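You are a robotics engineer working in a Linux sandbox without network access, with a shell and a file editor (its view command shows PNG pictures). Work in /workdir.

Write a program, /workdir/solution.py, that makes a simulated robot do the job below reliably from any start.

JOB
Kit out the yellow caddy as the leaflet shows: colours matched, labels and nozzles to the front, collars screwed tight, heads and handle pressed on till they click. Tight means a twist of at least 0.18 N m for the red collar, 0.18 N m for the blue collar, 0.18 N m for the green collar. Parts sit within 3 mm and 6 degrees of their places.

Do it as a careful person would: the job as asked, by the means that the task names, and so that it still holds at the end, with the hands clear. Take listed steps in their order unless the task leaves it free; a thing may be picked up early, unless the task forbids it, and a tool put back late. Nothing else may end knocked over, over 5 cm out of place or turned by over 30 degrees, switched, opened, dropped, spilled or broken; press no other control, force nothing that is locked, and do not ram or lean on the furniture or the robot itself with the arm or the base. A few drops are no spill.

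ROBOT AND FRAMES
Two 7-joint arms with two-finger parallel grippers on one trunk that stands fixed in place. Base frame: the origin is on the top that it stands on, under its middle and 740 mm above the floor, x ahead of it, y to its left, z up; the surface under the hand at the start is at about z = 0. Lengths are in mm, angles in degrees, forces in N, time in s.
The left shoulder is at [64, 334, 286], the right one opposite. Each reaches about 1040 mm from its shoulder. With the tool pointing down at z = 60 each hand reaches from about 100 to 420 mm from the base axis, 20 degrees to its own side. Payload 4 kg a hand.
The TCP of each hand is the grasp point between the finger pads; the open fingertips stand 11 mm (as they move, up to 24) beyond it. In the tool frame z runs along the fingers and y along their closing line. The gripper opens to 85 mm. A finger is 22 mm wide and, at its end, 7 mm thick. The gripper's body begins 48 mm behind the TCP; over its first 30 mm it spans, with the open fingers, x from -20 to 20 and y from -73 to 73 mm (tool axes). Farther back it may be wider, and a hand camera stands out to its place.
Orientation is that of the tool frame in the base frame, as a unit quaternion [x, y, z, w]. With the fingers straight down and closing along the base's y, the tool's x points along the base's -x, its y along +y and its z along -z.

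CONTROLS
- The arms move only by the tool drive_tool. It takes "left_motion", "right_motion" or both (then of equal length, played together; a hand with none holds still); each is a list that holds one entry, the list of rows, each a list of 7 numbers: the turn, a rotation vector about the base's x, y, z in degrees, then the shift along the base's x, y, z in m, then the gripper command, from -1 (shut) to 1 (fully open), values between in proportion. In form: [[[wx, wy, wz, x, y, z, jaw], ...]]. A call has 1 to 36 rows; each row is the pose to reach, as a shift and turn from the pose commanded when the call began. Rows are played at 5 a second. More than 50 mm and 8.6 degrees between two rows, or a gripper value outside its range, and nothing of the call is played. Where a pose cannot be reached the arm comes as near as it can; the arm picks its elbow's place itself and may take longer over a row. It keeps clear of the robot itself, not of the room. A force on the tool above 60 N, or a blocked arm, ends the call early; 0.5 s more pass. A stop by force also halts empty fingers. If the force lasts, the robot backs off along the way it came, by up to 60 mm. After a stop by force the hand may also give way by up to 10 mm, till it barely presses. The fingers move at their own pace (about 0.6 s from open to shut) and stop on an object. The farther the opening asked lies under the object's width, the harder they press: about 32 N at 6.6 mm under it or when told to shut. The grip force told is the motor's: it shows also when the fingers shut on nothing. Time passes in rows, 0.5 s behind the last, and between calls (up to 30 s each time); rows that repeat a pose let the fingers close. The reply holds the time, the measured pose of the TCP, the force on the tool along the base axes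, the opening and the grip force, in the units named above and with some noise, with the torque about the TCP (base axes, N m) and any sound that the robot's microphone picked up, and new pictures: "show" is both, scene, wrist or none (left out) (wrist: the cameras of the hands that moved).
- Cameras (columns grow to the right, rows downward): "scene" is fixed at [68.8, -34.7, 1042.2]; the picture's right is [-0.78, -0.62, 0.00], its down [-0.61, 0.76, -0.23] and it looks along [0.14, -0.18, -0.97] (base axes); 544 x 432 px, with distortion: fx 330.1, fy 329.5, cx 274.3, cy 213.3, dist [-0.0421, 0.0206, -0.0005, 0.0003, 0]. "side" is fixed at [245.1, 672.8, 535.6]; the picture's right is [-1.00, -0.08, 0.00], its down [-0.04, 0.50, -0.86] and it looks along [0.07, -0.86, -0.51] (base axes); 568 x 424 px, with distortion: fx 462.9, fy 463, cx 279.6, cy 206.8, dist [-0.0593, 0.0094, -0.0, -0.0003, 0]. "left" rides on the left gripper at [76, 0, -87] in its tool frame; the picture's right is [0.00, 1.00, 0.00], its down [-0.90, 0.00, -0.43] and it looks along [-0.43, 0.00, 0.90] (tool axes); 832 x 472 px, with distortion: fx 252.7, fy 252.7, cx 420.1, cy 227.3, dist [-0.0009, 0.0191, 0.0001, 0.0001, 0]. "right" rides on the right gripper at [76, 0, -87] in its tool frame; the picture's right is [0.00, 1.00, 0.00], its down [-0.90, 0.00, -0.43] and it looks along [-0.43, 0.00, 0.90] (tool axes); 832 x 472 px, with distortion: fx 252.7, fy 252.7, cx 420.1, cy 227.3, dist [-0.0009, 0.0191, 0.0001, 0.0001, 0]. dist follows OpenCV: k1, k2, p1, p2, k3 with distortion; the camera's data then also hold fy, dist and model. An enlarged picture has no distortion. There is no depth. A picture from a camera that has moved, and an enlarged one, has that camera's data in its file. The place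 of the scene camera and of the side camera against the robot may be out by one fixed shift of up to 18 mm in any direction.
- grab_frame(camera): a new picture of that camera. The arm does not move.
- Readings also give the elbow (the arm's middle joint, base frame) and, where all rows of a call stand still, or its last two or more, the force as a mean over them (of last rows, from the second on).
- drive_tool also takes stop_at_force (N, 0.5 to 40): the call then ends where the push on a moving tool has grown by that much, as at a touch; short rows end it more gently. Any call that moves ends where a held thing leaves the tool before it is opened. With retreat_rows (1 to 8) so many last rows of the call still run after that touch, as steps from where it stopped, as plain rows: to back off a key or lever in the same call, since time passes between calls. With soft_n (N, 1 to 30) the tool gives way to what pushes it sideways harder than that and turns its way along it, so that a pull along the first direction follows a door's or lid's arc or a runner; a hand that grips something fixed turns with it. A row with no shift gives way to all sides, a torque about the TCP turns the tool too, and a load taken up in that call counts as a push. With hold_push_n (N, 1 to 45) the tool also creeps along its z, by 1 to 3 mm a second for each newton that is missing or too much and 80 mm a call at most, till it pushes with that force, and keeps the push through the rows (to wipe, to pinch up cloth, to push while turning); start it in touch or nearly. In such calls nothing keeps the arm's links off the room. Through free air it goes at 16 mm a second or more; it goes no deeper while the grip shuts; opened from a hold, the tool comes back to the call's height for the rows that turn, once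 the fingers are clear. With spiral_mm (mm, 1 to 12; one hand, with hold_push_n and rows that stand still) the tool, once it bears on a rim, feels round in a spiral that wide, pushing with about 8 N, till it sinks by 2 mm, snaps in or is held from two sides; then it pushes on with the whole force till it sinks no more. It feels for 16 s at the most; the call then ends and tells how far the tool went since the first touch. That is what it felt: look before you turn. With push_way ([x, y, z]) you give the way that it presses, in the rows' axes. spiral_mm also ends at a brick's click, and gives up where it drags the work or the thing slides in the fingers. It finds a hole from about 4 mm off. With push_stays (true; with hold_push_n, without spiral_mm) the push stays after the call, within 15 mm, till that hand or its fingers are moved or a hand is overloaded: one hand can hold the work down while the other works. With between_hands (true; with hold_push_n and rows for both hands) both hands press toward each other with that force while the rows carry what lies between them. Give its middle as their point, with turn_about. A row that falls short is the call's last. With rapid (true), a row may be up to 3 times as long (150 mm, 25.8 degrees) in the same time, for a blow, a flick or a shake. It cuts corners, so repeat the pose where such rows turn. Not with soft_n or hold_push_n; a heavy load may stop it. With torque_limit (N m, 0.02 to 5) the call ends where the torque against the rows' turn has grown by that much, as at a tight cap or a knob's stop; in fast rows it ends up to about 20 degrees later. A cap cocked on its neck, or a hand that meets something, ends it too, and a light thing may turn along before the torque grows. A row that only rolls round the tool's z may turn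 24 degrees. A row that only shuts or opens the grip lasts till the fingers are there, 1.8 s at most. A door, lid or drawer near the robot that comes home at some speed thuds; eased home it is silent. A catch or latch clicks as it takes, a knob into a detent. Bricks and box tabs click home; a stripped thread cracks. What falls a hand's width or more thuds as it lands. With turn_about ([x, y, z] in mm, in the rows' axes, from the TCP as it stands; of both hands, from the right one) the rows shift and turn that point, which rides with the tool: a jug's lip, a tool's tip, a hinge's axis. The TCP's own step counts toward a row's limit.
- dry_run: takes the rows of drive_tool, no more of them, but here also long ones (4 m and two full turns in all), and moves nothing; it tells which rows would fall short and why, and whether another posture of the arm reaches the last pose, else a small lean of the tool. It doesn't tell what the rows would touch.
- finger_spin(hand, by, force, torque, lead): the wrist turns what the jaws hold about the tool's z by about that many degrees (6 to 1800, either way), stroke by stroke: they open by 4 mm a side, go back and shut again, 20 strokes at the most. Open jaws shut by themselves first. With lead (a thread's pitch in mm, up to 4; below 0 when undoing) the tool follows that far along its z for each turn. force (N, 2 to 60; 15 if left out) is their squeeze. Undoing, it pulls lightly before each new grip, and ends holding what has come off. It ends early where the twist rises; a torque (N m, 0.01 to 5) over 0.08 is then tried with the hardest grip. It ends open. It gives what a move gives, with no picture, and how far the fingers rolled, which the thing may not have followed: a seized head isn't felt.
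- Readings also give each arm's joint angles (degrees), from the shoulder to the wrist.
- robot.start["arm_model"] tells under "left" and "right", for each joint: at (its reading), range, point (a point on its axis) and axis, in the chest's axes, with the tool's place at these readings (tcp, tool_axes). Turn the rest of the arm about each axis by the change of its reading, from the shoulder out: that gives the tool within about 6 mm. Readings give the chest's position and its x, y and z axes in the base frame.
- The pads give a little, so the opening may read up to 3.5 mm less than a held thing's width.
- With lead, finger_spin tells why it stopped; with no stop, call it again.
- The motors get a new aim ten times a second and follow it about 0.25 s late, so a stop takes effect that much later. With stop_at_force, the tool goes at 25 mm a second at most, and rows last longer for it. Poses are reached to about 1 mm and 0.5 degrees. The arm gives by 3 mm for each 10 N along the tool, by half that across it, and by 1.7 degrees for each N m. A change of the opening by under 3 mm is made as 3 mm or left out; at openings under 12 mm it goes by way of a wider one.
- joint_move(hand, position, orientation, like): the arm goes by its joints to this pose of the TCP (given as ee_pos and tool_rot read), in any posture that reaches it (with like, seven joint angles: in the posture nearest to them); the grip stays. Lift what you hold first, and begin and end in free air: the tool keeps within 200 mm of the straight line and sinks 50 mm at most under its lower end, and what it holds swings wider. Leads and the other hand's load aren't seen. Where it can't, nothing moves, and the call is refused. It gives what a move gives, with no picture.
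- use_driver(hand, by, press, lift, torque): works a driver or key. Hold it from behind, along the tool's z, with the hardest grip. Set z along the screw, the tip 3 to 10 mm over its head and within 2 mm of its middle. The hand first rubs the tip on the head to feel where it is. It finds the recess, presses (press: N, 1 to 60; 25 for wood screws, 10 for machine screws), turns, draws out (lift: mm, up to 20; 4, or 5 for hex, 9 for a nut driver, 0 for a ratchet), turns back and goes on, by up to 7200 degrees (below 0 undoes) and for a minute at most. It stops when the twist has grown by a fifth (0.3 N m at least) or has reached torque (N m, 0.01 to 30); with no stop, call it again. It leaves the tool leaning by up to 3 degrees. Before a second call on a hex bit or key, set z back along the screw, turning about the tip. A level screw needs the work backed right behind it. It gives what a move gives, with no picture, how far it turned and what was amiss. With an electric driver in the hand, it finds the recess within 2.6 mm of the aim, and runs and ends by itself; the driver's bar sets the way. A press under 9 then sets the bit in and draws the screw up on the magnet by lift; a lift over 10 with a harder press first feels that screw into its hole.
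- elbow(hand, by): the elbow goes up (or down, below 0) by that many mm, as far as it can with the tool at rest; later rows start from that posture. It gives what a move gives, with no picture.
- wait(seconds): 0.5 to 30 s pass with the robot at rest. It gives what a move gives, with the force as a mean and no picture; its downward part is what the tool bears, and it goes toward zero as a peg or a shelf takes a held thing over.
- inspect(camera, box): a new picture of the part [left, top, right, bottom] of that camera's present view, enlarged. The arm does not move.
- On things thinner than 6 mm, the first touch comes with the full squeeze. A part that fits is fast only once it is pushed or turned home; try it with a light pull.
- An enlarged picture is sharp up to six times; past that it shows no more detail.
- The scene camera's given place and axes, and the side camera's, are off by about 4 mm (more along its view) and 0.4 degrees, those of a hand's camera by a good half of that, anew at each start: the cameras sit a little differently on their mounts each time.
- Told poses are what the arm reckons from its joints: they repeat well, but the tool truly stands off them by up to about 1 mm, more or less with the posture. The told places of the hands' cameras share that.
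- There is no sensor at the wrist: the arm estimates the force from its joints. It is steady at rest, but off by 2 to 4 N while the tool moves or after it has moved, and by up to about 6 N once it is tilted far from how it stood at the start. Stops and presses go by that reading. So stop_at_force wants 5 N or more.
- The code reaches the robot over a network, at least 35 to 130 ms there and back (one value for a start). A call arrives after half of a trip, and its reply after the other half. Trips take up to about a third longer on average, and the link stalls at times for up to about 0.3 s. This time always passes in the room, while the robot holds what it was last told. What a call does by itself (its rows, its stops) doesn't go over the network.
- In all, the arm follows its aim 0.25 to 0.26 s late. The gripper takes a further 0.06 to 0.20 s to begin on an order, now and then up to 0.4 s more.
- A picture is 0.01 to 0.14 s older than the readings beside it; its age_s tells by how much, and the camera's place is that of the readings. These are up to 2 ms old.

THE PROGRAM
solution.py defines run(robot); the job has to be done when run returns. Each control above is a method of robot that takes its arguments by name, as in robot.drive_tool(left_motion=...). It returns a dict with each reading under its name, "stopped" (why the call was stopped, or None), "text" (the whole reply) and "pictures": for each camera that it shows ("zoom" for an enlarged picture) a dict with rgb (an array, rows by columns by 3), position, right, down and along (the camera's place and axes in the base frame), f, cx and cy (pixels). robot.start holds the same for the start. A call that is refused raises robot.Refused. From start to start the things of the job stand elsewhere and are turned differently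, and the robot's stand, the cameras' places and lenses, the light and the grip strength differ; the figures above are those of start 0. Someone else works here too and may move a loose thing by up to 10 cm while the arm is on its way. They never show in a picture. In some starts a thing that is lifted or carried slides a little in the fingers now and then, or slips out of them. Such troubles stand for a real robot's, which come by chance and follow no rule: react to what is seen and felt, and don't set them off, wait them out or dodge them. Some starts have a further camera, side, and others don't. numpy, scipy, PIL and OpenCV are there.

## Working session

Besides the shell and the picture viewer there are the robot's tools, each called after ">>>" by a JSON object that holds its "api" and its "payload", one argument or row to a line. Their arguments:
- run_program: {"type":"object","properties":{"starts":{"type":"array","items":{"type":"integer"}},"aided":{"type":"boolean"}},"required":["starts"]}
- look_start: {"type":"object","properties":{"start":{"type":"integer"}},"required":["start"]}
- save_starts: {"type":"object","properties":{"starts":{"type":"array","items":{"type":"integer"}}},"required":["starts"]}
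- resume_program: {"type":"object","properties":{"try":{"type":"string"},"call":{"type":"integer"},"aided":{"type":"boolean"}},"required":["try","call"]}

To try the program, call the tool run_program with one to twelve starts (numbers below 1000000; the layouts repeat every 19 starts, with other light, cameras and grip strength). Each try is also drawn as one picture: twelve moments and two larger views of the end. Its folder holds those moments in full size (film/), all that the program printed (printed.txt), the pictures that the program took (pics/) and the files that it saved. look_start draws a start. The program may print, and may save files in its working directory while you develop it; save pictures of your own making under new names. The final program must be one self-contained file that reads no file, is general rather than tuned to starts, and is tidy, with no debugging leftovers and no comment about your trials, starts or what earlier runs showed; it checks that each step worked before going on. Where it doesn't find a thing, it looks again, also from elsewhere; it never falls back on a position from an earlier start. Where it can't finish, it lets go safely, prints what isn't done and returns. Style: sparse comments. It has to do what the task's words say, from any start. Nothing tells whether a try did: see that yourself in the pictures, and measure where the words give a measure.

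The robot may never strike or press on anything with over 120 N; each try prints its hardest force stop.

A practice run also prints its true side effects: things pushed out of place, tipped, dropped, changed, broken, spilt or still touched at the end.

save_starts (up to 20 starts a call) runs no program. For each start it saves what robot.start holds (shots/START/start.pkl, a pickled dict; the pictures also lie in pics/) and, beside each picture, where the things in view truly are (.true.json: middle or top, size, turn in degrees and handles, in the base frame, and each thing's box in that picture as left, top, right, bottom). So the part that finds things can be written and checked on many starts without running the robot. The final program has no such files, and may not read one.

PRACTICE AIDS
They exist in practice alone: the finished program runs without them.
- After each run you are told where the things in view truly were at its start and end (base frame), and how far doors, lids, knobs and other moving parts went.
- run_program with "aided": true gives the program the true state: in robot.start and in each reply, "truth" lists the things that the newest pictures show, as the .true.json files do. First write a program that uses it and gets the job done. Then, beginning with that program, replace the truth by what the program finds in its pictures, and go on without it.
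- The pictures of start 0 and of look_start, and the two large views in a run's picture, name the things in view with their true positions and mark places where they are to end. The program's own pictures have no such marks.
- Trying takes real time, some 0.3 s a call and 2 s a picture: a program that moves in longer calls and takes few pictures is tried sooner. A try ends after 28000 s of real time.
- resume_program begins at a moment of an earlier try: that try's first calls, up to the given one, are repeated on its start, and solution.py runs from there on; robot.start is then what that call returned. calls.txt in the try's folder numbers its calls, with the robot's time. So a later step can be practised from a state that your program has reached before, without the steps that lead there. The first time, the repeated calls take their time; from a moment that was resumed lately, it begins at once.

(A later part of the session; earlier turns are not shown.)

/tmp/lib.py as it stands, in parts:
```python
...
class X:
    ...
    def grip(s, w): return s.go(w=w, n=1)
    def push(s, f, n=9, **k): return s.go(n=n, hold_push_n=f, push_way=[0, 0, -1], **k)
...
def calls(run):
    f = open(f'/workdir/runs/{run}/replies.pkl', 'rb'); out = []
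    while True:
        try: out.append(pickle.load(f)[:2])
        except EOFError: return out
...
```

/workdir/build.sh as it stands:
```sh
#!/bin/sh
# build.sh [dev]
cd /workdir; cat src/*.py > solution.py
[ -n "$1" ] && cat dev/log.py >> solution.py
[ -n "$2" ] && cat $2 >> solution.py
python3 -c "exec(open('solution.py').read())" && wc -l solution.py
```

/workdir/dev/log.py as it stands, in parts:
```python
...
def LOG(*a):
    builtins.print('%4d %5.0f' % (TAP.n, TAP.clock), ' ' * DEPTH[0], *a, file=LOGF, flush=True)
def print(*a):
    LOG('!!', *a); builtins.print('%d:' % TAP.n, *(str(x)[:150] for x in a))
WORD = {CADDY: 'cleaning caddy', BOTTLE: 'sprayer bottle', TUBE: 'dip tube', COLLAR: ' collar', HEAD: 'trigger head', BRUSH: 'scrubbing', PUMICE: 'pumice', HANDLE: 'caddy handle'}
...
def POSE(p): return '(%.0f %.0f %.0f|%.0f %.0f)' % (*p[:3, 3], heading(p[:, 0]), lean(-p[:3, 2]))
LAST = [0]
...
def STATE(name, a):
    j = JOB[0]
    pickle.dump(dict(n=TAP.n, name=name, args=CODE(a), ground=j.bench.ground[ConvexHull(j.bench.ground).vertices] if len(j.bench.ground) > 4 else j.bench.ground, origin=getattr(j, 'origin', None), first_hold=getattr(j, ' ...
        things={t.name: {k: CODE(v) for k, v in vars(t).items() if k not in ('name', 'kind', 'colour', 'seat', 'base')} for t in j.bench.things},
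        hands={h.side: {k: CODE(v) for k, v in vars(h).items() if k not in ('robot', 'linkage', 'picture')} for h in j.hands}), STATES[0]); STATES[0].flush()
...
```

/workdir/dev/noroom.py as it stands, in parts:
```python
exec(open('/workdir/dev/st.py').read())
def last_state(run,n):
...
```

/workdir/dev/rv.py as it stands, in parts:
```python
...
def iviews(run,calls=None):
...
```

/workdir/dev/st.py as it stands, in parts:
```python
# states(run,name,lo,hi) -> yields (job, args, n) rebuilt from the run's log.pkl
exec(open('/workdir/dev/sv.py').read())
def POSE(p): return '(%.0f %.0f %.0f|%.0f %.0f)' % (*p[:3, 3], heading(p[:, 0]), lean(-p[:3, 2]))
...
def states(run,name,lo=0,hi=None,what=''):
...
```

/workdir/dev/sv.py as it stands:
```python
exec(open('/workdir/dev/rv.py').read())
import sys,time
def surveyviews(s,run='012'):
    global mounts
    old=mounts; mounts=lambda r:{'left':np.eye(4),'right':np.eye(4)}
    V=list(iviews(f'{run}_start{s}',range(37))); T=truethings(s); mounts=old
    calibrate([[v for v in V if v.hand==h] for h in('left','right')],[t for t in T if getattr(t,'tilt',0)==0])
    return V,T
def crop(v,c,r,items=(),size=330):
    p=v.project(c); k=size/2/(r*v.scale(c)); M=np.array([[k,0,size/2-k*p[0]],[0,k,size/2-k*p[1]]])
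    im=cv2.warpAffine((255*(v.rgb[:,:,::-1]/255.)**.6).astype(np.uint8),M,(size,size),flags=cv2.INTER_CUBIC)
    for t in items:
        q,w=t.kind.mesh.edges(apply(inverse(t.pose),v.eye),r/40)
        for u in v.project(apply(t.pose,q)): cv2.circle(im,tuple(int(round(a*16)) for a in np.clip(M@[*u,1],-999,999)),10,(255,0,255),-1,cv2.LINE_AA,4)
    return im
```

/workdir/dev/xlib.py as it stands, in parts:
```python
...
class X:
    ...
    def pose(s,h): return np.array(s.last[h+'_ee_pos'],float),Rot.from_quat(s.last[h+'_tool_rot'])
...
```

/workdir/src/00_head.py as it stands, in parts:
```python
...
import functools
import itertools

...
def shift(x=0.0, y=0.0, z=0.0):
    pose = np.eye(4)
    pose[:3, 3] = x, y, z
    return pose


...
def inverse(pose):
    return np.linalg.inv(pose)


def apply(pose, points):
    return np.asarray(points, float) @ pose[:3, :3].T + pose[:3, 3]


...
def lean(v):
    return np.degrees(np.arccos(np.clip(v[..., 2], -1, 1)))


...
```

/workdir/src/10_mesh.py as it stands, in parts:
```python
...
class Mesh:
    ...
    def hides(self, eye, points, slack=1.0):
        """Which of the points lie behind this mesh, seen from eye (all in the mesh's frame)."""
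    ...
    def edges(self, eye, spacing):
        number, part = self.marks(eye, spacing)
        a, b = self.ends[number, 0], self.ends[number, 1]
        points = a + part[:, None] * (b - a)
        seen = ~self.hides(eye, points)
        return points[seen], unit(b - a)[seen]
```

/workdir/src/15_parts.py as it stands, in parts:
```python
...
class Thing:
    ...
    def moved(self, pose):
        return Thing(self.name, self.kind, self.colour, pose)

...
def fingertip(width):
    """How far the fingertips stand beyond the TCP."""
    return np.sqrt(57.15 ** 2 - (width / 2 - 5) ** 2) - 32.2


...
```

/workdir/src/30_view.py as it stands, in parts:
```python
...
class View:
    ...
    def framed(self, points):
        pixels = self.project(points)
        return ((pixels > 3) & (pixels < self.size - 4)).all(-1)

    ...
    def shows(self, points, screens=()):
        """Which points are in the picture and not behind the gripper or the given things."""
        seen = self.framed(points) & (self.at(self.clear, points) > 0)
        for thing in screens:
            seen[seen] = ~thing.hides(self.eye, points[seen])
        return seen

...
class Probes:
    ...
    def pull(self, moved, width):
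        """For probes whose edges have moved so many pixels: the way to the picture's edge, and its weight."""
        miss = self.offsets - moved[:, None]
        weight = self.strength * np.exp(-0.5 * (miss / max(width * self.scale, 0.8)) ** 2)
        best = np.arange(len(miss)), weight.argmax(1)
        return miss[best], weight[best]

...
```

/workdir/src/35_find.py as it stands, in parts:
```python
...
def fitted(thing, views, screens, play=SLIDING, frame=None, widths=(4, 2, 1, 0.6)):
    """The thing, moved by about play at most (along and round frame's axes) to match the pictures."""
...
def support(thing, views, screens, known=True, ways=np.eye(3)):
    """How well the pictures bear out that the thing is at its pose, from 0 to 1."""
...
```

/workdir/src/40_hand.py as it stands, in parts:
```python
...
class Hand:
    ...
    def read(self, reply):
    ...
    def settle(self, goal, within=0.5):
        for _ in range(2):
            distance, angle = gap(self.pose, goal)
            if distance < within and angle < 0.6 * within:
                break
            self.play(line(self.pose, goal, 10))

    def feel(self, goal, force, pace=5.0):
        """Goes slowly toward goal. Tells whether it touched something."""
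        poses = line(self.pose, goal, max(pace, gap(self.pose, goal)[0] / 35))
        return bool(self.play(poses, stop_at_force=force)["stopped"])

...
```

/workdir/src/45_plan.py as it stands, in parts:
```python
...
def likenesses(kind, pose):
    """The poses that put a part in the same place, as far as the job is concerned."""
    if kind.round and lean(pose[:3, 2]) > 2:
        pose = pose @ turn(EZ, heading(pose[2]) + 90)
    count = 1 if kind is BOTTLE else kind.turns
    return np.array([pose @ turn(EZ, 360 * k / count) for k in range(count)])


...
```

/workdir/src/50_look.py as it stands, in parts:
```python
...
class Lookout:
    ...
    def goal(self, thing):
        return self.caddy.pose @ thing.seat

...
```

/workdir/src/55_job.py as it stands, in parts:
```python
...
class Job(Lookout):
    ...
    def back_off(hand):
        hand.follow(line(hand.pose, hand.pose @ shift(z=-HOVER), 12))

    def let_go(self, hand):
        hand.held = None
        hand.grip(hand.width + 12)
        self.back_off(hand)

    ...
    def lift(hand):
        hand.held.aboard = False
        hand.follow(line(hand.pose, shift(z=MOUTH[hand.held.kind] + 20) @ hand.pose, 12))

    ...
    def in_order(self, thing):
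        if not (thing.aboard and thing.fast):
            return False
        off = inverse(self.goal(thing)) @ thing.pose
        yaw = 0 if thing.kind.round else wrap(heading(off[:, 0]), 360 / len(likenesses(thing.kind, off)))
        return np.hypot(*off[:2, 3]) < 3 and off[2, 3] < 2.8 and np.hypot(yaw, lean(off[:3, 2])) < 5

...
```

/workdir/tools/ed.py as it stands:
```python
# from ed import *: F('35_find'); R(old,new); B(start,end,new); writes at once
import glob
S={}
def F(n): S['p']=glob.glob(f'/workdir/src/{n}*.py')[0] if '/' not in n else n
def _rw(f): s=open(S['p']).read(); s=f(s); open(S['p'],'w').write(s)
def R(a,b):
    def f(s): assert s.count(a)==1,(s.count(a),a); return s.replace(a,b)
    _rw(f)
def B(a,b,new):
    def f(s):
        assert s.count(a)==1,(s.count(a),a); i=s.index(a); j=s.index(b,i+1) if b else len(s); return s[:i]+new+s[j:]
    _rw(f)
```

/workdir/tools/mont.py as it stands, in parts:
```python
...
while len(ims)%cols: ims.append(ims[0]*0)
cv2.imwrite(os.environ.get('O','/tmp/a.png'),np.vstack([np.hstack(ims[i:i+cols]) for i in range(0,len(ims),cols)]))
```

```bash
cd /workdir; PYTHONPATH=tools python3 - <<'E'
from ed import *
F('55')
B("    def press(self, hand):","    def in_order(self, thing):",'''    def press(self, hand):
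        """Presses a part home as it is held, and where that brings no click, with the shut fingertips."""
        thing = hand.held
        thing.fast = thing.fast or hand.push()
        self.let_go(hand)
        if not thing.fast and lean(-hand.pose[:3, 2]) < 25:
            hand.grip(0)
            top = apply(self.goal(thing), thing.kind.mesh.high * EZ)
            tool = shift(*top - apply(hand.pose, fingertip(0) * EZ)) @ hand.pose
            hand.settle(shift(z=30) @ tool, 1)
            thing.fast = hand.feel(shift(z=-8) @ tool, 7) and hand.push()
            self.back_off(hand)

    def tug(self, hand):
        """Tries the held part with a light pull. Tells whether what is under it comes along, and sets that back."""
        thing, start = hand.held, hand.pose
        below = [part for part in (thing.base, thing.base.base) if part]
        others, spot, size = self.bench.others(*below), below[-1].middle, below[-1].kind.mesh.radius

        def tried(parts, motion, views):
            parts = [part.moved(motion @ part.pose) for part in parts]
            screens = [others + [other for other in parts if other is not part] for part in parts]
            matches = [fitted(part, views, rest, SEATED, widths=(1.5, 0.8, 0.5)) for part, rest in zip(parts, screens)]
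            return sum(support(match, views, rest) for match, rest in zip(matches, screens)), matches

        _, below = tried(below, np.eye(4), [hand.snap(spot, size)])
        hand.settle(shift(z=LOOSE[thing.kind]) @ start, 1.5)
        views = [hand.snap(spot, size)]
        follows = tried(below, hand.pose @ inverse(start), views)[0] > tried(below, np.eye(4), views)[0]
        if follows:
            hand.feel(shift(z=-2) @ start, 7)
        return follows

    def heed_pops(self):
        """After a pop, the pressed-on part nearest to it may have sprung out of its catch."""
        pressed = [thing for thing in self.of(HEAD, HANDLE) if thing.aboard]
        for place in self.left.pops + self.right.pops if pressed else ():
            thing = min(pressed, key=lambda part: np.linalg.norm(part.pose[:2, 3] - place))
            thing.fast = thing.done = False
            print(f"Setback: the {thing.name} popped")
        self.left.pops, self.right.pops = [], []

''')
B("            if not thing.fast and thing.kind is not COLLAR:","        else:\n            self.lift(hand)",'''            goals = likenesses(thing.kind, shift(z=height) @ self.goal(thing))
            hand.settle(min(goals, key=lambda goal: gap(goal, thing.pose)[1]) @ inverse(hand.hold), 1.5)
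            if thing.kind is not COLLAR:
                # A part can lie home without being caught. Its catch then takes only after it was drawn back.
                thing.fast = height < HOME and self.tug(hand)
''')
R("off[2, 3] < 2.8","off[2, 3] < HOME")
R("TWIST = 0.4\n","TWIST = 0.4\nHOME = 2.8\n")
E
cat > dev/tug.py <<'E'

def TRUE(t):
    r=TAP.grab_frame(camera='scene')
    w=WORD[BOTTLE] if t.kind is HEAD else WORD[CADDY]
    return [(x['centre'],x['tilt']) for x in r.get('truth',[]) if (w in x['name'] or WORD[t.kind] in x['name']) and (t.kind is HANDLE or x['name'].startswith(t.colour))]
_tug=Job.tug; _snap=Hand.snap; INTUG=[]
def snap(s,*a):
    v=_snap(s,*a)
    if INTUG: INTUG.append(TRUE(s.held))
    return v
Hand.snap=snap
def tug(s,h):
    STATE('tug',(h,)); n=len(LAST); INTUG[:]=[POSE(h.pose)]; r=_tug(s,h); LOG('TUG',h.held.name,r,np.round(LAST[n:],2).tolist(),INTUG); INTUG[:]=[]; return r
Job.tug=tug
_press=Job.press; ONCE=set()
def press(s,h):
    if ('neg',h.held) not in ONCE and not h.held.fast:
        ONCE.add(('neg',h.held)); p=h.pose; k=h.held.kind
        h.feel(shift(z=-4)@p,7); q=h.pose; s.tug(h); h.feel(q,7)
    return _press(s,h)
Job.press=press
_inst=Job.install
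def install(s,t):
    _inst(s,t)
    if t.done and t.kind in (HEAD,HANDLE) and t not in ONCE: ONCE.add(t); t.fast=t.done=False
Job.install=install
E
./build.sh dev dev/tug.py
```

```text
2096 solution.py
```

>>> {"api": "run_program", "payload": {
  "starts": [112,113,114,115,116,117],
  "aided": true
}}

```text
start 112: the program ran to its end; ended at 1170 s after 768 calls; force stops 0; side effects: none; picture: runs/038_start112/film.png
truly, at the start (base frame, mm): cleaning caddy middle [288.0, 58.0, 29.0], turned -92.0 degrees; red-banded sprayer bottle middle [370.0, 307.0, 70.0], turned -85.0 degrees; dip tube middle [354.0, -201.0, 88.0], turned -114.0 degrees; blue-banded sprayer bottle middle [439.0, 191.0, 70.0], turned 10.0 degrees; dip tube middle [328.0, -260.0, 88.0], turned -114.0 degrees; green-banded sprayer bottle middle [253.0, 445.0, 70.0], turned 103.0 degrees; dip tube middle [303.0, -318.0, 88.0], turned -114.0 degrees; scrubbing brush middle [426.0, -5.0, 59.0], turned -21.0 degrees; pumice block middle [138.0, 115.0, 38.0], turned -102.0 degrees; red collar middle [193.0, -201.0, 19.0], turned -114.0 degrees; red trigger head middle [233.0, -288.0, 46.0], turned -114.0 degrees; blue collar middle [167.0, -259.0, 19.0], turned -114.0 degrees; blue trigger head middle [284.0, -171.0, 46.0], turned -114.0 degrees; green collar middle [218.0, -142.0, 19.0], turned -114.0 degrees; green trigger head middle [259.0, -229.0, 46.0], turned -114.0 degrees; caddy handle middle [374.0, -312.0, 125.0], turned -114.0 degrees
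truly, at the end (base frame, mm): cleaning caddy middle [289.0, 57.0, 29.0], turned -92.0 degrees; red-banded sprayer bottle middle [254.0, 151.0, 82.0], turned -92.0 degrees; dip tube middle [247.0, -33.0, 103.0], turned -72.0 degrees; blue-banded sprayer bottle middle [252.0, 59.0, 82.0], turned -92.0 degrees; dip tube middle [252.0, 58.0, 103.0], turned -94.0 degrees; green-banded sprayer bottle middle [247.0, -34.0, 82.0], turned -93.0 degrees; dip tube middle [254.0, 151.0, 103.0], turned 1.0 degrees; scrubbing brush middle [335.0, 147.0, 71.0], turned 5.0 degrees; pumice block middle [328.0, -36.0, 50.0], turned 89.0 degrees; red collar middle [254.0, 151.0, 146.0], turned -91.0 degrees; red trigger head middle [244.0, 151.0, 170.0], turned -92.0 degrees; blue collar middle [252.0, 59.0, 146.0], turned -89.0 degrees; blue trigger head middle [242.0, 59.0, 169.0], turned -93.0 degrees; green collar middle [247.0, -34.0, 146.0], turned -102.0 degrees; green trigger head middle [237.0, -33.0, 170.0], turned -92.0 degrees; caddy handle middle [331.0, 56.0, 129.0], turned -92.0 degrees
768: The caddy is kitted out.

start 113: the program ran to its end; ended at 1308 s after 862 calls; force stops 0; side effects: none; picture: runs/038_start113/film.png
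truly, at the start (base frame, mm): cleaning caddy middle [283.0, -27.0, 29.0], turned -87.0 degrees; red-banded sprayer bottle middle [170.0, 216.0, 70.0], turned -93.0 degrees; dip tube middle [336.0, -228.0, 88.0], turned -87.0 degrees; blue-banded sprayer bottle middle [412.0, 122.0, 70.0], turned -77.0 degrees; dip tube middle [339.0, -292.0, 88.0], turned -87.0 degrees; green-banded sprayer bottle middle [443.0, -57.0, 70.0], turned -85.0 degrees; dip tube middle [342.0, -356.0, 88.0], turned -87.0 degrees; scrubbing brush middle [188.0, 357.0, 59.0], turned 59.0 degrees; pumice block middle [310.0, 255.0, 38.0], turned -146.0 degrees; red collar middle [191.0, -299.0, 19.0], turned -87.0 degrees; red trigger head middle [266.0, -359.0, 46.0], turned -87.0 degrees; blue collar middle [176.0, -366.0, 19.0], turned 5.0 degrees; blue trigger head middle [260.0, -231.0, 46.0], turned -87.0 degrees; green collar middle [188.0, -235.0, 19.0], turned -87.0 degrees; green trigger head middle [263.0, -295.0, 46.0], turned -87.0 degrees; caddy handle middle [403.0, -319.0, 125.0], turned -87.0 degrees
truly, at the end (base frame, mm): cleaning caddy middle [283.0, -27.0, 29.0], turned -88.0 degrees; red-banded sprayer bottle middle [241.0, 63.0, 82.0], turned -87.0 degrees; dip tube middle [241.0, 63.0, 103.0], turned -84.0 degrees; blue-banded sprayer bottle middle [244.0, -29.0, 82.0], turned -88.0 degrees; dip tube middle [244.0, -30.0, 103.0], turned -33.0 degrees; green-banded sprayer bottle middle [248.0, -120.0, 82.0], turned -88.0 degrees; dip tube middle [249.0, -121.0, 103.0], turned -32.0 degrees; scrubbing brush middle [320.0, 65.0, 71.0], turned 90.0 degrees; pumice block middle [329.0, -117.0, 50.0], turned -88.0 degrees; red collar middle [241.0, 63.0, 146.0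], turned -71.0 degrees; red trigger head middle [231.0, 63.0, 170.0], turned -88.0 degrees; blue collar middle [244.0, -29.0, 146.0], turned 32.0 degrees; blue trigger head middle [234.0, -30.0, 169.0], turned -88.0 degrees; green collar middle [248.0, -120.0, 146.0], turned -154.0 degrees; green trigger head middle [238.0, -122.0, 169.0], turned -88.0 degrees; caddy handle middle [325.0, -25.0, 129.0], turned -87.0 degrees
862: The caddy is kitted out.

start 114: the program ran to its end; ended at 1997 s after 1310 calls; force stops 0; side effects: none; picture: runs/038_start114/film.png
truly, at the start (base frame, mm): cleaning caddy middle [288.0, -56.0, 29.0], turned -88.0 degrees; red-banded sprayer bottle middle [264.0, 165.0, 70.0], turned 107.0 degrees; dip tube middle [286.0, -316.0, 88.0], turned -59.0 degrees; blue-banded sprayer bottle middle [442.0, -36.0, 70.0], turned 81.0 degrees; dip tube middle [319.0, -371.0, 88.0], turned -59.0 degrees; green-banded sprayer bottle middle [128.0, 49.0, 70.0], turned 128.0 degrees; dip tube middle [352.0, -426.0, 88.0], turned -59.0 degrees; scrubbing brush middle [118.0, 258.0, 59.0], turned 175.0 degrees; pumice block middle [343.0, 179.0, 38.0], turned 169.0 degrees; red collar middle [192.0, -446.0, 19.0], turned -59.0 degrees; red trigger head middle [287.0, -464.0, 46.0], turned -59.0 degrees; blue collar middle [224.0, -501.0, 19.0], turned -59.0 degrees; blue trigger head middle [221.0, -354.0, 46.0], turned -59.0 degrees; green collar middle [159.0, -391.0, 19.0], turned -59.0 degrees; green trigger head middle [233.0, -398.0, 20.0], turned -104.0 degrees; caddy handle middle [389.0, -364.0, 125.0], turned -59.0 degrees
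truly, at the end (base frame, mm): cleaning caddy middle [291.0, -56.0, 29.0], turned -89.0 degrees; red-banded sprayer bottle middle [251.0, 36.0, 82.0], turned -88.0 degrees; dip tube middle [252.0, 36.0, 103.0], turned 3.0 degrees; blue-banded sprayer bottle middle [253.0, -57.0, 82.0], turned -90.0 degrees; dip tube middle [254.0, -57.0, 103.0], turned -1.0 degrees; green-banded sprayer bottle middle [256.0, -149.0, 82.0], turned -89.0 degrees; dip tube middle [255.0, -149.0, 103.0], turned -8.0 degrees; scrubbing brush middle [330.0, 36.0, 71.0], turned -104.0 degrees; pumice block middle [336.0, -146.0, 50.0], turned -88.0 degrees; red collar middle [251.0, 36.0, 146.0], turned -9.0 degrees; red trigger head middle [241.0, 36.0, 169.0], turned -89.0 degrees; blue collar middle [253.0, -57.0, 146.0], turned 25.0 degrees; blue trigger head middle [243.0, -57.0, 169.0], turned -88.0 degrees; green collar middle [256.0, -149.0, 146.0], turned 8.0 degrees; green trigger head middle [246.0, -150.0, 169.0], turned -89.0 degrees; caddy handle middle [333.0, -55.0, 129.0], turned 91.0 degrees
100: Setback: the green bottle slipped out
941: Setback: the green head could not be lined up
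1311: CRASH tion.py", line 1996, in f
    if s.n == CAP[0]: raise RuntimeError('CAP')
                      ^^^^^^^^^^^^^^^^^^^^^^^^^
RuntimeError: CAP

start 115: the program ran to its end; ended at 1283 s after 822 calls; force stops 0; side effects: none; picture: runs/038_start115/film.png
truly, at the start (base frame, mm): cleaning caddy middle [324.0, 146.0, 29.0], turned -84.0 degrees; red-banded sprayer bottle middle [169.0, 123.0, 70.0], turned 115.0 degrees; dip tube middle [386.0, -108.0, 88.0], turned -99.0 degrees; blue-banded sprayer bottle middle [469.0, 68.0, 70.0], turned -30.0 degrees; dip tube middle [377.0, -171.0, 88.0], turned -99.0 degrees; green-banded sprayer bottle middle [467.0, 257.0, 70.0], turned -135.0 degrees; dip tube middle [367.0, -234.0, 88.0], turned -99.0 degrees; scrubbing brush middle [406.0, 413.0, 59.0], turned -27.0 degrees; pumice block middle [150.0, 361.0, 38.0], turned -65.0 degrees; red collar middle [214.0, -137.0, 19.0], turned -27.0 degrees; red trigger head middle [292.0, -223.0, 46.0], turned -99.0 degrees; blue collar middle [221.0, -212.0, 19.0], turned -99.0 degrees; blue trigger head middle [312.0, -96.0, 46.0], turned -99.0 degrees; green collar middle [229.0, -67.0, 19.0], turned -24.0 degrees; green trigger head middle [302.0, -160.0, 46.0], turned -99.0 degrees; caddy handle middle [435.0, -210.0, 125.0], turned -99.0 degrees
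truly, at the end (base frame, mm): cleaning caddy middle [324.0, 147.0, 29.0], turned -84.0 degrees; red-banded sprayer bottle middle [276.0, 235.0, 82.0], turned -85.0 degrees; dip tube middle [296.0, 51.0, 103.0], turned -96.0 degrees; blue-banded sprayer bottle middle [286.0, 143.0, 82.0], turned -86.0 degrees; dip tube middle [286.0, 143.0, 103.0], turned -62.0 degrees; green-banded sprayer bottle middle [295.0, 52.0, 82.0], turned -83.0 degrees; dip tube middle [275.0, 234.0, 103.0], turned -51.0 degrees; scrubbing brush middle [355.0, 243.0, 71.0], turned 9.0 degrees; pumice block middle [374.0, 59.0, 50.0], turned -84.0 degrees; red collar middle [276.0, 235.0, 146.0], turned -52.0 degrees; red trigger head middle [266.0, 233.0, 169.0], turned -84.0 degrees; blue collar middle [286.0, 143.0, 146.0], turned -55.0 degrees; blue trigger head middle [276.0, 142.0, 170.0], turned -84.0 degrees; green collar middle [295.0, 52.0, 146.0], turned 27.0 degrees; green trigger head middle [286.0, 51.0, 170.0], turned -85.0 degrees; caddy handle middle [366.0, 151.0, 129.0], turned 96.0 degrees
822: The caddy is kitted out.

start 116: the program ran to its end; ended at 1228 s after 830 calls; force stops 0; side effects: none; picture: runs/038_start116/film.png
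truly, at the start (base frame, mm): cleaning caddy middle [321.0, -85.0, 29.0], turned -86.0 degrees; red-banded sprayer bottle middle [351.0, 121.0, 70.0], turned 143.0 degrees; dip tube middle [377.0, -324.0, 88.0], turned -108.0 degrees; blue-banded sprayer bottle middle [164.0, -16.0, 70.0], turned -44.0 degrees; dip tube middle [358.0, -384.0, 88.0], turned -108.0 degrees; green-banded sprayer bottle middle [254.0, 169.0, 70.0], turned 32.0 degrees; dip tube middle [338.0, -445.0, 88.0], turned -108.0 degrees; scrubbing brush middle [362.0, 227.0, 59.0], turned -166.0 degrees; pumice block middle [420.0, 303.0, 38.0], turned 159.0 degrees; red collar middle [196.0, -341.0, 19.0], turned -153.0 degrees; red trigger head middle [266.0, -422.0, 46.0], turned -108.0 degrees; blue collar middle [171.0, -411.0, 18.0], turned 105.0 degrees; blue trigger head middle [305.0, -300.0, 46.0], turned -108.0 degrees; green collar middle [223.0, -272.0, 19.0], turned 131.0 degrees; green trigger head middle [286.0, -361.0, 46.0], turned -108.0 degrees; caddy handle middle [408.0, -432.0, 125.0], turned -108.0 degrees
truly, at the end (base frame, mm): cleaning caddy middle [322.0, -85.0, 29.0], turned -86.0 degrees; red-banded sprayer bottle middle [277.0, 4.0, 82.0], turned -86.0 degrees; dip tube middle [291.0, -179.0, 103.0], turned -70.0 degrees; blue-banded sprayer bottle middle [283.0, -87.0, 82.0], turned -86.0 degrees; dip tube middle [278.0, 5.0, 103.0], turned -34.0 degrees; green-banded sprayer bottle middle [290.0, -180.0, 82.0], turned -85.0 degrees; dip tube middle [283.0, -87.0, 103.0], turned -33.0 degrees; scrubbing brush middle [358.0, 9.0, 71.0], turned -159.0 degrees; pumice block middle [371.0, -174.0, 50.0], turned -86.0 degrees; red collar middle [277.0,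 4.0, 146.0], turned -59.0 degrees; red trigger head middle [267.0, 4.0, 170.0], turned -86.0 degrees; blue collar middle [283.0, -87.0, 146.0], turned 145.0 degrees; blue trigger head middle [273.0, -88.0, 170.0], turned -86.0 degrees; green collar middle [290.0, -180.0, 146.0], turned 72.0 degrees; green trigger head middle [280.0, -179.0, 170.0], turned -86.0 degrees; caddy handle middle [364.0, -82.0, 129.0], turned -86.0 degrees
830: The caddy is kitted out.

start 117: the program ran to its end; ended at 1713 s after 1158 calls; force stops 0; side effects: none; picture: runs/038_start117/film.png
truly, at the start (base frame, mm): cleaning caddy middle [317.0, -81.0, 29.0], turned -88.0 degrees; red-banded sprayer bottle middle [393.0, 154.0, 70.0], turned 65.0 degrees; dip tube middle [332.0, -299.0, 88.0], turned -94.0 degrees; blue-banded sprayer bottle middle [156.0, 260.0, 70.0], turned 56.0 degrees; dip tube middle [327.0, -362.0, 88.0], turned -94.0 degrees; green-banded sprayer bottle middle [457.0, 18.0, 70.0], turned -56.0 degrees; dip tube middle [322.0, -426.0, 88.0], turned -94.0 degrees; scrubbing brush middle [442.0, 242.0, 59.0], turned 144.0 degrees; pumice block middle [292.0, 160.0, 38.0], turned 125.0 degrees; red collar middle [159.0, -352.0, 19.0], turned -128.0 degrees; red trigger head middle [247.0, -421.0, 46.0], turned -94.0 degrees; blue collar middle [175.0, -415.0, 19.0], turned -94.0 degrees; blue trigger head middle [256.0, -293.0, 46.0], turned -94.0 degrees; green collar middle [184.0, -288.0, 19.0], turned -94.0 degrees; green trigger head middle [252.0, -357.0, 46.0], turned -94.0 degrees; caddy handle middle [388.0, -397.0, 125.0], turned -94.0 degrees
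truly, at the end (base frame, mm): cleaning caddy middle [333.0, -81.0, 29.0], turned -90.0 degrees; red-banded sprayer bottle middle [295.0, 11.0, 82.0], turned -89.0 degrees; dip tube middle [295.0, 12.0, 103.0], turned -37.0 degrees; blue-banded sprayer bottle middle [295.0, -81.0, 82.0], turned -91.0 degrees; dip tube middle [296.0, -81.0, 103.0], turned -46.0 degrees; green-banded sprayer bottle middle [295.0, -174.0, 82.0], turned -90.0 degrees; dip tube middle [295.0, -174.0, 103.0], turned -41.0 degrees; scrubbing brush middle [375.0, 11.0, 71.0], turned 114.0 degrees; pumice block middle [377.0, -171.0, 50.0], turned 91.0 degrees; red collar middle [295.0, 11.0, 146.0], turned -137.0 degrees; red trigger head middle [285.0, 12.0, 169.0], turned -90.0 degrees; blue collar middle [295.0, -81.0, 146.0], turned -96.0 degrees; blue trigger head middle [285.0, -81.0, 170.0], turned -90.0 degrees; green collar middle [295.0, -174.0, 146.0], turned -89.0 degrees; green trigger head middle [285.0, -174.0, 169.0], turned -89.0 degrees; caddy handle middle [375.0, -80.0, 129.0], turned -90.0 degrees
1158: The caddy is kitted out.
```

```bash
cd /workdir; for r in runs/038_*; do echo $r; grep "TUG\|pop" $r/log.txt | python3 -c "
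import sys,re
for l in sys.stdin:
    if 'TUG' not in l: print(l[:100]); continue
    a,b=l.split('[\'(',1); pose,rest=b.split(\"',\",1); T=eval('['+rest)
    print(' '.join(a.split()),pose,[(round(y[0][2]-x[0][2]),round(y[0][0]-x[0][0]),y[1]) for x,y in zip(*T)])
"; done
```

```text
runs/038_start112
455 785 TUG blue head False [0.85, 0.0, 0.6, 0.0, 0.85, 0.56] 249 59 209|-3 7) [(0, 0, 0), (16, -1, 1)]
507 854 TUG green head True [0.83, 0.0, 0.84, 0.0, 0.46, 0.0] 245 -34 202|-2 1) [(15, 0, 0), (16, 0, 1)]
543 898 TUG red head True [0.84, 0.0, 0.85, 0.0, 0.49, 0.0] 252 151 207|-2 0) [(16, 0, 0), (16, 0, 1)]
587 951 TUG blue head True [0.8, 0.0, 0.81, 0.0, 0.49, 0.0] 249 59 194|-2 0) [(16, 0, 0), (17, 0, 0)]
609 973 TUG green head True [0.81, 0.0, 0.84, 0.0, 0.47, 0.0] 244 -33 195|-1 0) [(16, 0, 0), (16, 0, 0)]
632 994 TUG red head True [0.82, 0.0, 0.83, 0.0, 0.48, 0.0] 252 151 195|-2 0) [(16, 0, 1), (16, 0, 1)]
728 1118 TUG handle False [0.75, 0.59, 0.75] 329 57 245|88 8) [(0, 0, 0), (10, 0, 0)]
747 1139 TUG handle True [0.74, 0.54, 0.53] 330 57 243|88 8) [(15, 0, 0), (16, 0, 0)]
runs/038_start113
417 757 TUG blue head False [0.0, 0.0, 0.0, 0.0, 0.0, 0.0] 243 -30 202|-177 1) [(16, 0, 0), (16, 0, 1)]
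452 798 TUG green head False [0.0, 0.0, 0.0, 0.0, 0.0, 0.0] 249 -121 201|-176 1) [(0, 0, 0), (16, 0, 1)]
523 895 TUG red head True [0.84, 0.0, 0.84, 0.0, 0.4, 0.0] 242 63 206|2 8) [(15, -1, 0), (16, 0, 2)]
545 919 TUG blue head True [0.73, 0.0, 0.73, 0.0, 0.36, 0.0] 243 -29 195|2 0) [(16, 0, 0), (16, 0, 1)]
563 936 TUG red head True [0.76, 0.0, 0.77, 0.0, 0.39, 0.0] 239 63 194|2 0) [(17, -1, 0), (17, 0, 1)]
598 978 TUG green head True [0.79, 0.0, 0.78, 0.0, 0.46, 0.0] 246 -121 192|2 0) [(17, 0, 0), (16, -1, 1)]
617 1000 TUG green head False [0.0, 0.0, 0.0, 0.0, 0.0, 0.0] 247 -122 195|-178 1) [(16, 1, 0), (16, 1, 0)]
668 1071 TUG green head True [0.8, 0.0, 0.81, 0.0, 0.36, 0.0] 247 -122 195|3 0) [(16, 1, 0), (15, 1, 0)]
800 1235 TUG handle False [0.7, 0.57, 0.71] 325 -26 244|-87 7) [(0, 0, 0), (10, 0, 0)]
821 1258 TUG handle True [0.69, 0.63, 0.52] 325 -26 242|-87 8) [(15, 3, 1), (15, 1, 1)]
runs/038_start114
657 1112 TUG red head True [0.8, 0.0, 0.79, 0.0, 0.46, 0.0] 246 33 202|2 0) [(15, 1, 1), (15, 1, 1)]
710 1178 TUG blue head False [0.0, 0.0, 0.0, 0.0, 0.0, 0.0] 258 -58 210|-178 23) [(0, 0, 0), (16, 0, 1)]
824 1374 TUG blue head False [0.0, 0.0, 0.0, 0.0, 0.0, 0.0] 249 -58 194|-178 0) [(16, 0, 0), (16, 0, 1)]
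856 1419 TUG red head False [0.0, 0.0, 0.0, 0.0, 0.0, 0.0] 247 34 195|-178 0) [(16, 0, 0), (16, 0, 1)]
1034 1661 TUG blue head True [0.77, 0.0, 0.78, 0.0, 0.4, 0.0] 248 -59 194|2 1) [(16, 0, 0), (16, 0, 0)]
1053 1680 TUG red head True [0.75, 0.0, 0.75, 0.0, 0.42, 0.0] 246 33 194|1 0) [(16, 0, 0), (17, 0, 1)]
1126 1764 TUG green head False [0.52, 0.0, 0.0, 0.0, 0.0, 0.0] 253 -150 202|-178 0) [(15, 0, 0), (16, 0, 1)]
1148 1792 TUG green head True [0.76, 0.0, 0.77, 0.0, 0.4, 0.0] 253 -150 194|2 0) [(16, 0, 0), (16, 0, 1)]
1265 1944 TUG handle False [0.74, 0.6, 0.75] 331 -54 244|92 7) [(0, 0, 0), (9, -1, 0)]
1284 1965 TUG handle True [0.75, 0.43, 0.41] 330 -55 243|92 7) [(13, 6, 1), (15, 3, 1)]
runs/038_start115
509 902 TUG blue head True [0.8, 0.0, 0.79, 0.0, 0.45, 0.0] 285 142 204|6 0) [(16, 0, 0), (16, 0, 1)]
546 944 TUG green head True [0.78, 0.0, 0.78, 0.0, 0.41, 0.0] 294 51 204|5 1) [(16, 0, 0), (16, 1, 1)]
587 993 TUG red head True [0.83, 0.0, 0.83, 0.0, 0.45, 0.21] 277 234 209|6 7) [(16, 0, 0), (16, 0, 0)]
608 1017 TUG blue head True [0.79, 0.0, 0.8, 0.0, 0.4, 0.0] 284 142 194|6 0) [(17, 0, 0), (16, 0, 1)]
626 1035 TUG green head True [0.76, 0.0, 0.79, 0.0, 0.4, 0.0] 294 50 195|5 0) [(16, 0, 0), (16, 0, 0)]
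648 1057 TUG red head True [0.78, 0.0, 0.79, 0.0, 0.43, 0.0] 276 233 195|6 0) [(16, 0, 0), (17, 0, 0)]
776 1224 TUG handle False [0.74, 0.61, 0.76] 365 147 244|-84 16) [(0, 0, 0), (10, -1, 0)]
796 1247 TUG handle True [0.74, 0.73, 0.57] 366 149 242|-84 15) [(13, 1, 0), (15, 0, 0)]
runs/038_start116
495 833 TUG blue head True [0.86, 0.0, 0.86, 0.0, 0.45, 0.0] 284 -86 203|4 8) [(16, 0, 1), (16, 0, 1)]
536 875 TUG green head False [0.81, 0.0, 0.44, 0.0, 0.82, 0.0] 290 -178 208|4 7) [(0, 0, 0), (16, 0, 1)]
582 928 TUG red head True [0.84, 0.0, 0.85, 0.0, 0.46, 0.0] 277 5 206|4 8) [(17, 0, 0), (16, 0, 1)]
619 973 TUG blue head True [0.77, 0.0, 0.78, 0.0, 0.34, 0.0] 280 -87 195|4 1) [(16, 0, 0), (16, 0, 1)]
637 991 TUG red head True [0.76, 0.0, 0.76, 0.0, 0.43, 0.0] 276 5 195|3 0) [(16, 0, 0), (16, 1, 1)]
655 1009 TUG green head True [0.81, 0.0, 0.82, 0.0, 0.43, 0.0] 288 -178 194|4 1) [(17, 0, 0), (17, 0, 1)]
770 1152 TUG handle False [0.75, 0.5, 0.73] 363 -79 245|93 8) [(0, 0, 0), (10, -1, 0)]
790 1174 TUG handle True [0.74, 0.74, 0.5] 363 -81 243|93 7) [(15, 1, 0), (16, 1, 0)]
runs/038_start117
468 831 TUG blue head False [0.0, 0.0, 0.0, 0.0, 0.0, 0.0] 279 -81 203|-179 1) [(16, -1, 1), (16, 0, 2)]
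527 902 TUG red head True [0.83, 0.0, 0.8, 0.0, 0.42, 0.19] 276 10 207|1 8) [(15, 0, 1), (16, 0, 1)]
584 979 TUG blue head False [0.0, 0.0, 0.0, 0.0, 0.0, 0.0] 278 -81 195|-179 0) [(16, 0, 1), (16, 0, 0)]
615 1022 TUG red head False [0.53, 0.0, 0.0, 0.0, 0.0, 0.0] 276 10 194|-179 0) [(16, 0, 0), (16, 0, 1)]
648 1066 TUG green head False [0.0, 0.0, 0.0, 0.0, 0.0, 0.0] 280 -174 208|-179 0) [(0, -1, 0), (17, 0, 1)]
690 1118 TUG blue head True [0.81, 0.0, 0.78, 0.0, 0.36, 0.0] 279 -82 195|1 0) [(15, 0, 1), (15, -1, 1)]
710 1137 TUG red head True [0.78, 0.0, 0.77, 0.0, 0.33, 0.0] 275 10 192|1 0) [(16, 0, 0), (16, 0, 1)]
730 1156 TUG green head True [0.82, 0.0, 0.83, 0.0, 0.43, 0.0] 278 -174 192|1 0) [(16, 0, 0), (16, 0, 0)]
892 1356 TUG handle False [0.74, 0.62, 0.75] 359 -81 244|-88 8) [(0, 0, 0), (9, 0, 0)]
912 1376 TUG handle False [0.76, 0.52, 0.52] 359 -80 241|-88 7) [(14, 3, 1), (16, 1, 1)]
964 1448 TUG handle False [0.7, 0.52, 0.53] 362 -79 241|-89 0) [(14, 1, 0), (16, 1, 0)]
1011 1514 TUG handle False [0.71, 0.44, 0.46] 362 -79 243|92 7) [(13, 4, 1), (15, 2, 1)]
1059 1580 TUG handle False [0.7, 0.4, 0.48] 364 -77 244|91 15) [(13, 6, 1), (14, 4, 1)]
1113 1655 TUG handle True [0.74, 0.49, 0.42] 371 -80 244|90 7) [(14, 4, 1), (15, 2, 1)]
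```

```bash
cd /workdir; cat > /tmp/t.py <<'E'
exec(open('/workdir/dev/sv.py').read())
ims=[]
for run,ns in (('038_start113',[541,542,543,544,545,613,614,615,616,617,447,448,449,450,451,452]),):
    C=[x for x in __import__('itertools').islice(open(f'/workdir/runs/{run}/calls.txt'),2000)]
    ns=[n for n in sorted(set(ns+[n-2 for n in ns])) if 'inspect' in C[n-1]]
    print(ns)
    for v in iviews(run,ns): ims.append(cv2.resize((255*(v.rgb[:,:,::-1]/255.)**.6).astype(np.uint8),(560,318))); cv2.putText(ims[-1],str(v.n),(5,20),0,.6,(0,0,255),2)
while len(ims)%2: ims.append(ims[0]*0)
cv2.imwrite('/tmp/a.png',np.vstack([np.hstack(ims[i:i+2]) for i in range(0,len(ims),2)]))
E
python3 /tmp/t.py
```

```text
[448, 451, 540, 543, 613, 616]
```

View /tmp/a.png

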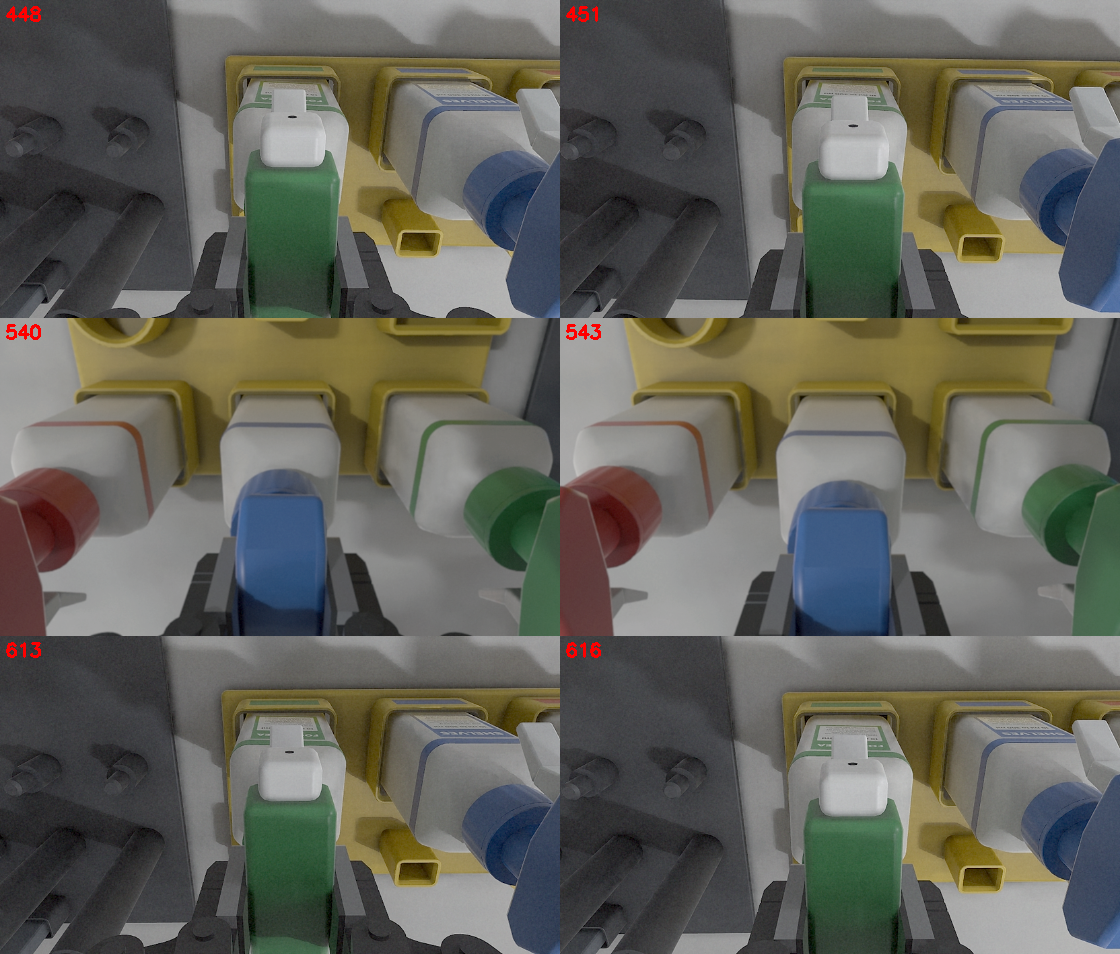

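```bash
cd /workdir; export OMP_NUM_THREADS=1 OPENBLAS_NUM_THREADS=1; grep -n "def edges" -A32 src/10_mesh.py; grep -n "^BOTTLE" -A10 src/15_parts.py; cat > /tmp/t.py <<'E'
exec(open('/workdir/dev/st.py').read())
run='038_start113'
for job,(h,),n in states(run,'tug',535,620):
    v=next(iviews(run,[n+1])); b=h.held.base.base; mesh=b.kind.mesh
    p,w=mesh.edges(apply(inverse(b.pose), v.eye), np.sqrt(mesh.radius) / 3.5); p=apply(b.pose,p)
    print(n,len(p),v.framed(b.hull).any(),v.shows(p).sum(),[(o.name,o.hides(v.eye,p).sum()) for o in job.bench.others(b) if o.hides(v.eye,p).any()])
E
python3 /tmp/t.py
```

```text
101:    def edges(self, eye, spacing):
102-        number, part = self.marks(eye, spacing)
103-        a, b = self.ends[number, 0], self.ends[number, 1]
104-        points = a + part[:, None] * (b - a)
105-        seen = ~self.hides(eye, points)
106-        return points[seen], unit(b - a)[seen]
79:BOTTLE = Kind(
80-    Mesh(capped([*[ring(27.1, 27.1, 9.1, z) for z in (2.3, 89, 97, 99.5)],
81-                 *lathe((14, 124), (13, 140), (11.3, 140), (11.3, 90))]), lines=(89, 97)),
82-    [(0, 0, 0, 103, 27, 27, 8), (0, 0, 0, 113, 20, 20, 12), (0, 0, 0, 140, 14, 14, 14)],
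83-    lambda p, n: (np.abs(p[:, 2] - 93) < 4) & (np.abs(p[:, :2]).max(1) > 20),
84-    lambda p, n: (np.abs(p[:, 2] - 67) > 37) & (np.hypot(p[:, 0], p[:, 1]) > 12),
85-    [*[((0, 0, z), axis, 54, depths, cost) for axis in (EX, EY)
86-       for z, depths, cost in ((87, (11, 5), 0), (50, (8,), 80), (15, (8,), 120))],
87-     *[((0, 0, 133), turn(EZ, a)[:3, 0], 27.5, (10, 6), 60) for a in range(0, 180, 30)]],
88-    [turn(EX, 90)], 4, purity=0.55)
89:BOTTLE.rests[0] = np.eye(4)
90-LABEL_TITLE = np.array([(x, -27, z) for x in range(-14, 15, 2) for z in range(73, 85, 2)], float)
91-
92-TUBE = Kind(
93-    Mesh(capped(lathe((3, -127.5), (3, -32), (9.4, -22), (9.4, 0), (13, 0), (13, 2.3), (6, 2.3), (6, 28), (4.5, 30),
94-                      n=4)), lines=(30,)),
95-    [(0, 0, -128, 0, 3, 3, 3), (0, 0, -26, 0, 10, 10, 10), (0, 0, 0, 3, 13, 13, 13), (0, 0, 0, 30, 6, 6, 6)],
96-    None, None,
97-    [((0, 0, 18), EX, 12, (13, 9, 5), 0), ((0, 0, -13), EX, 19, (6,), 100),
98-     *[((0, 0, z), EX, 6, (2.5,), 150 - z) for z in range(-45, -125, -15)]],
99-    [turn(EX, 85.5)], 24, False, 0.9, 0.8)
539 200 True 195 [('blue bottle', np.int64(83)), ('blue collar', np.int64(72)), ('blue head', np.int64(121))]
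557 202 True 197 [('red bottle', np.int64(85)), ('red collar', np.int64(73)), ('red head', np.int64(122))]
592 204 True 199 [('green bottle', np.int64(87)), ('green collar', np.int64(75)), ('green head', np.int64(125))]
612 202 True 195 [('green bottle', np.int64(85)), ('green collar', np.int64(72)), ('green head', np.int64(202))]
```

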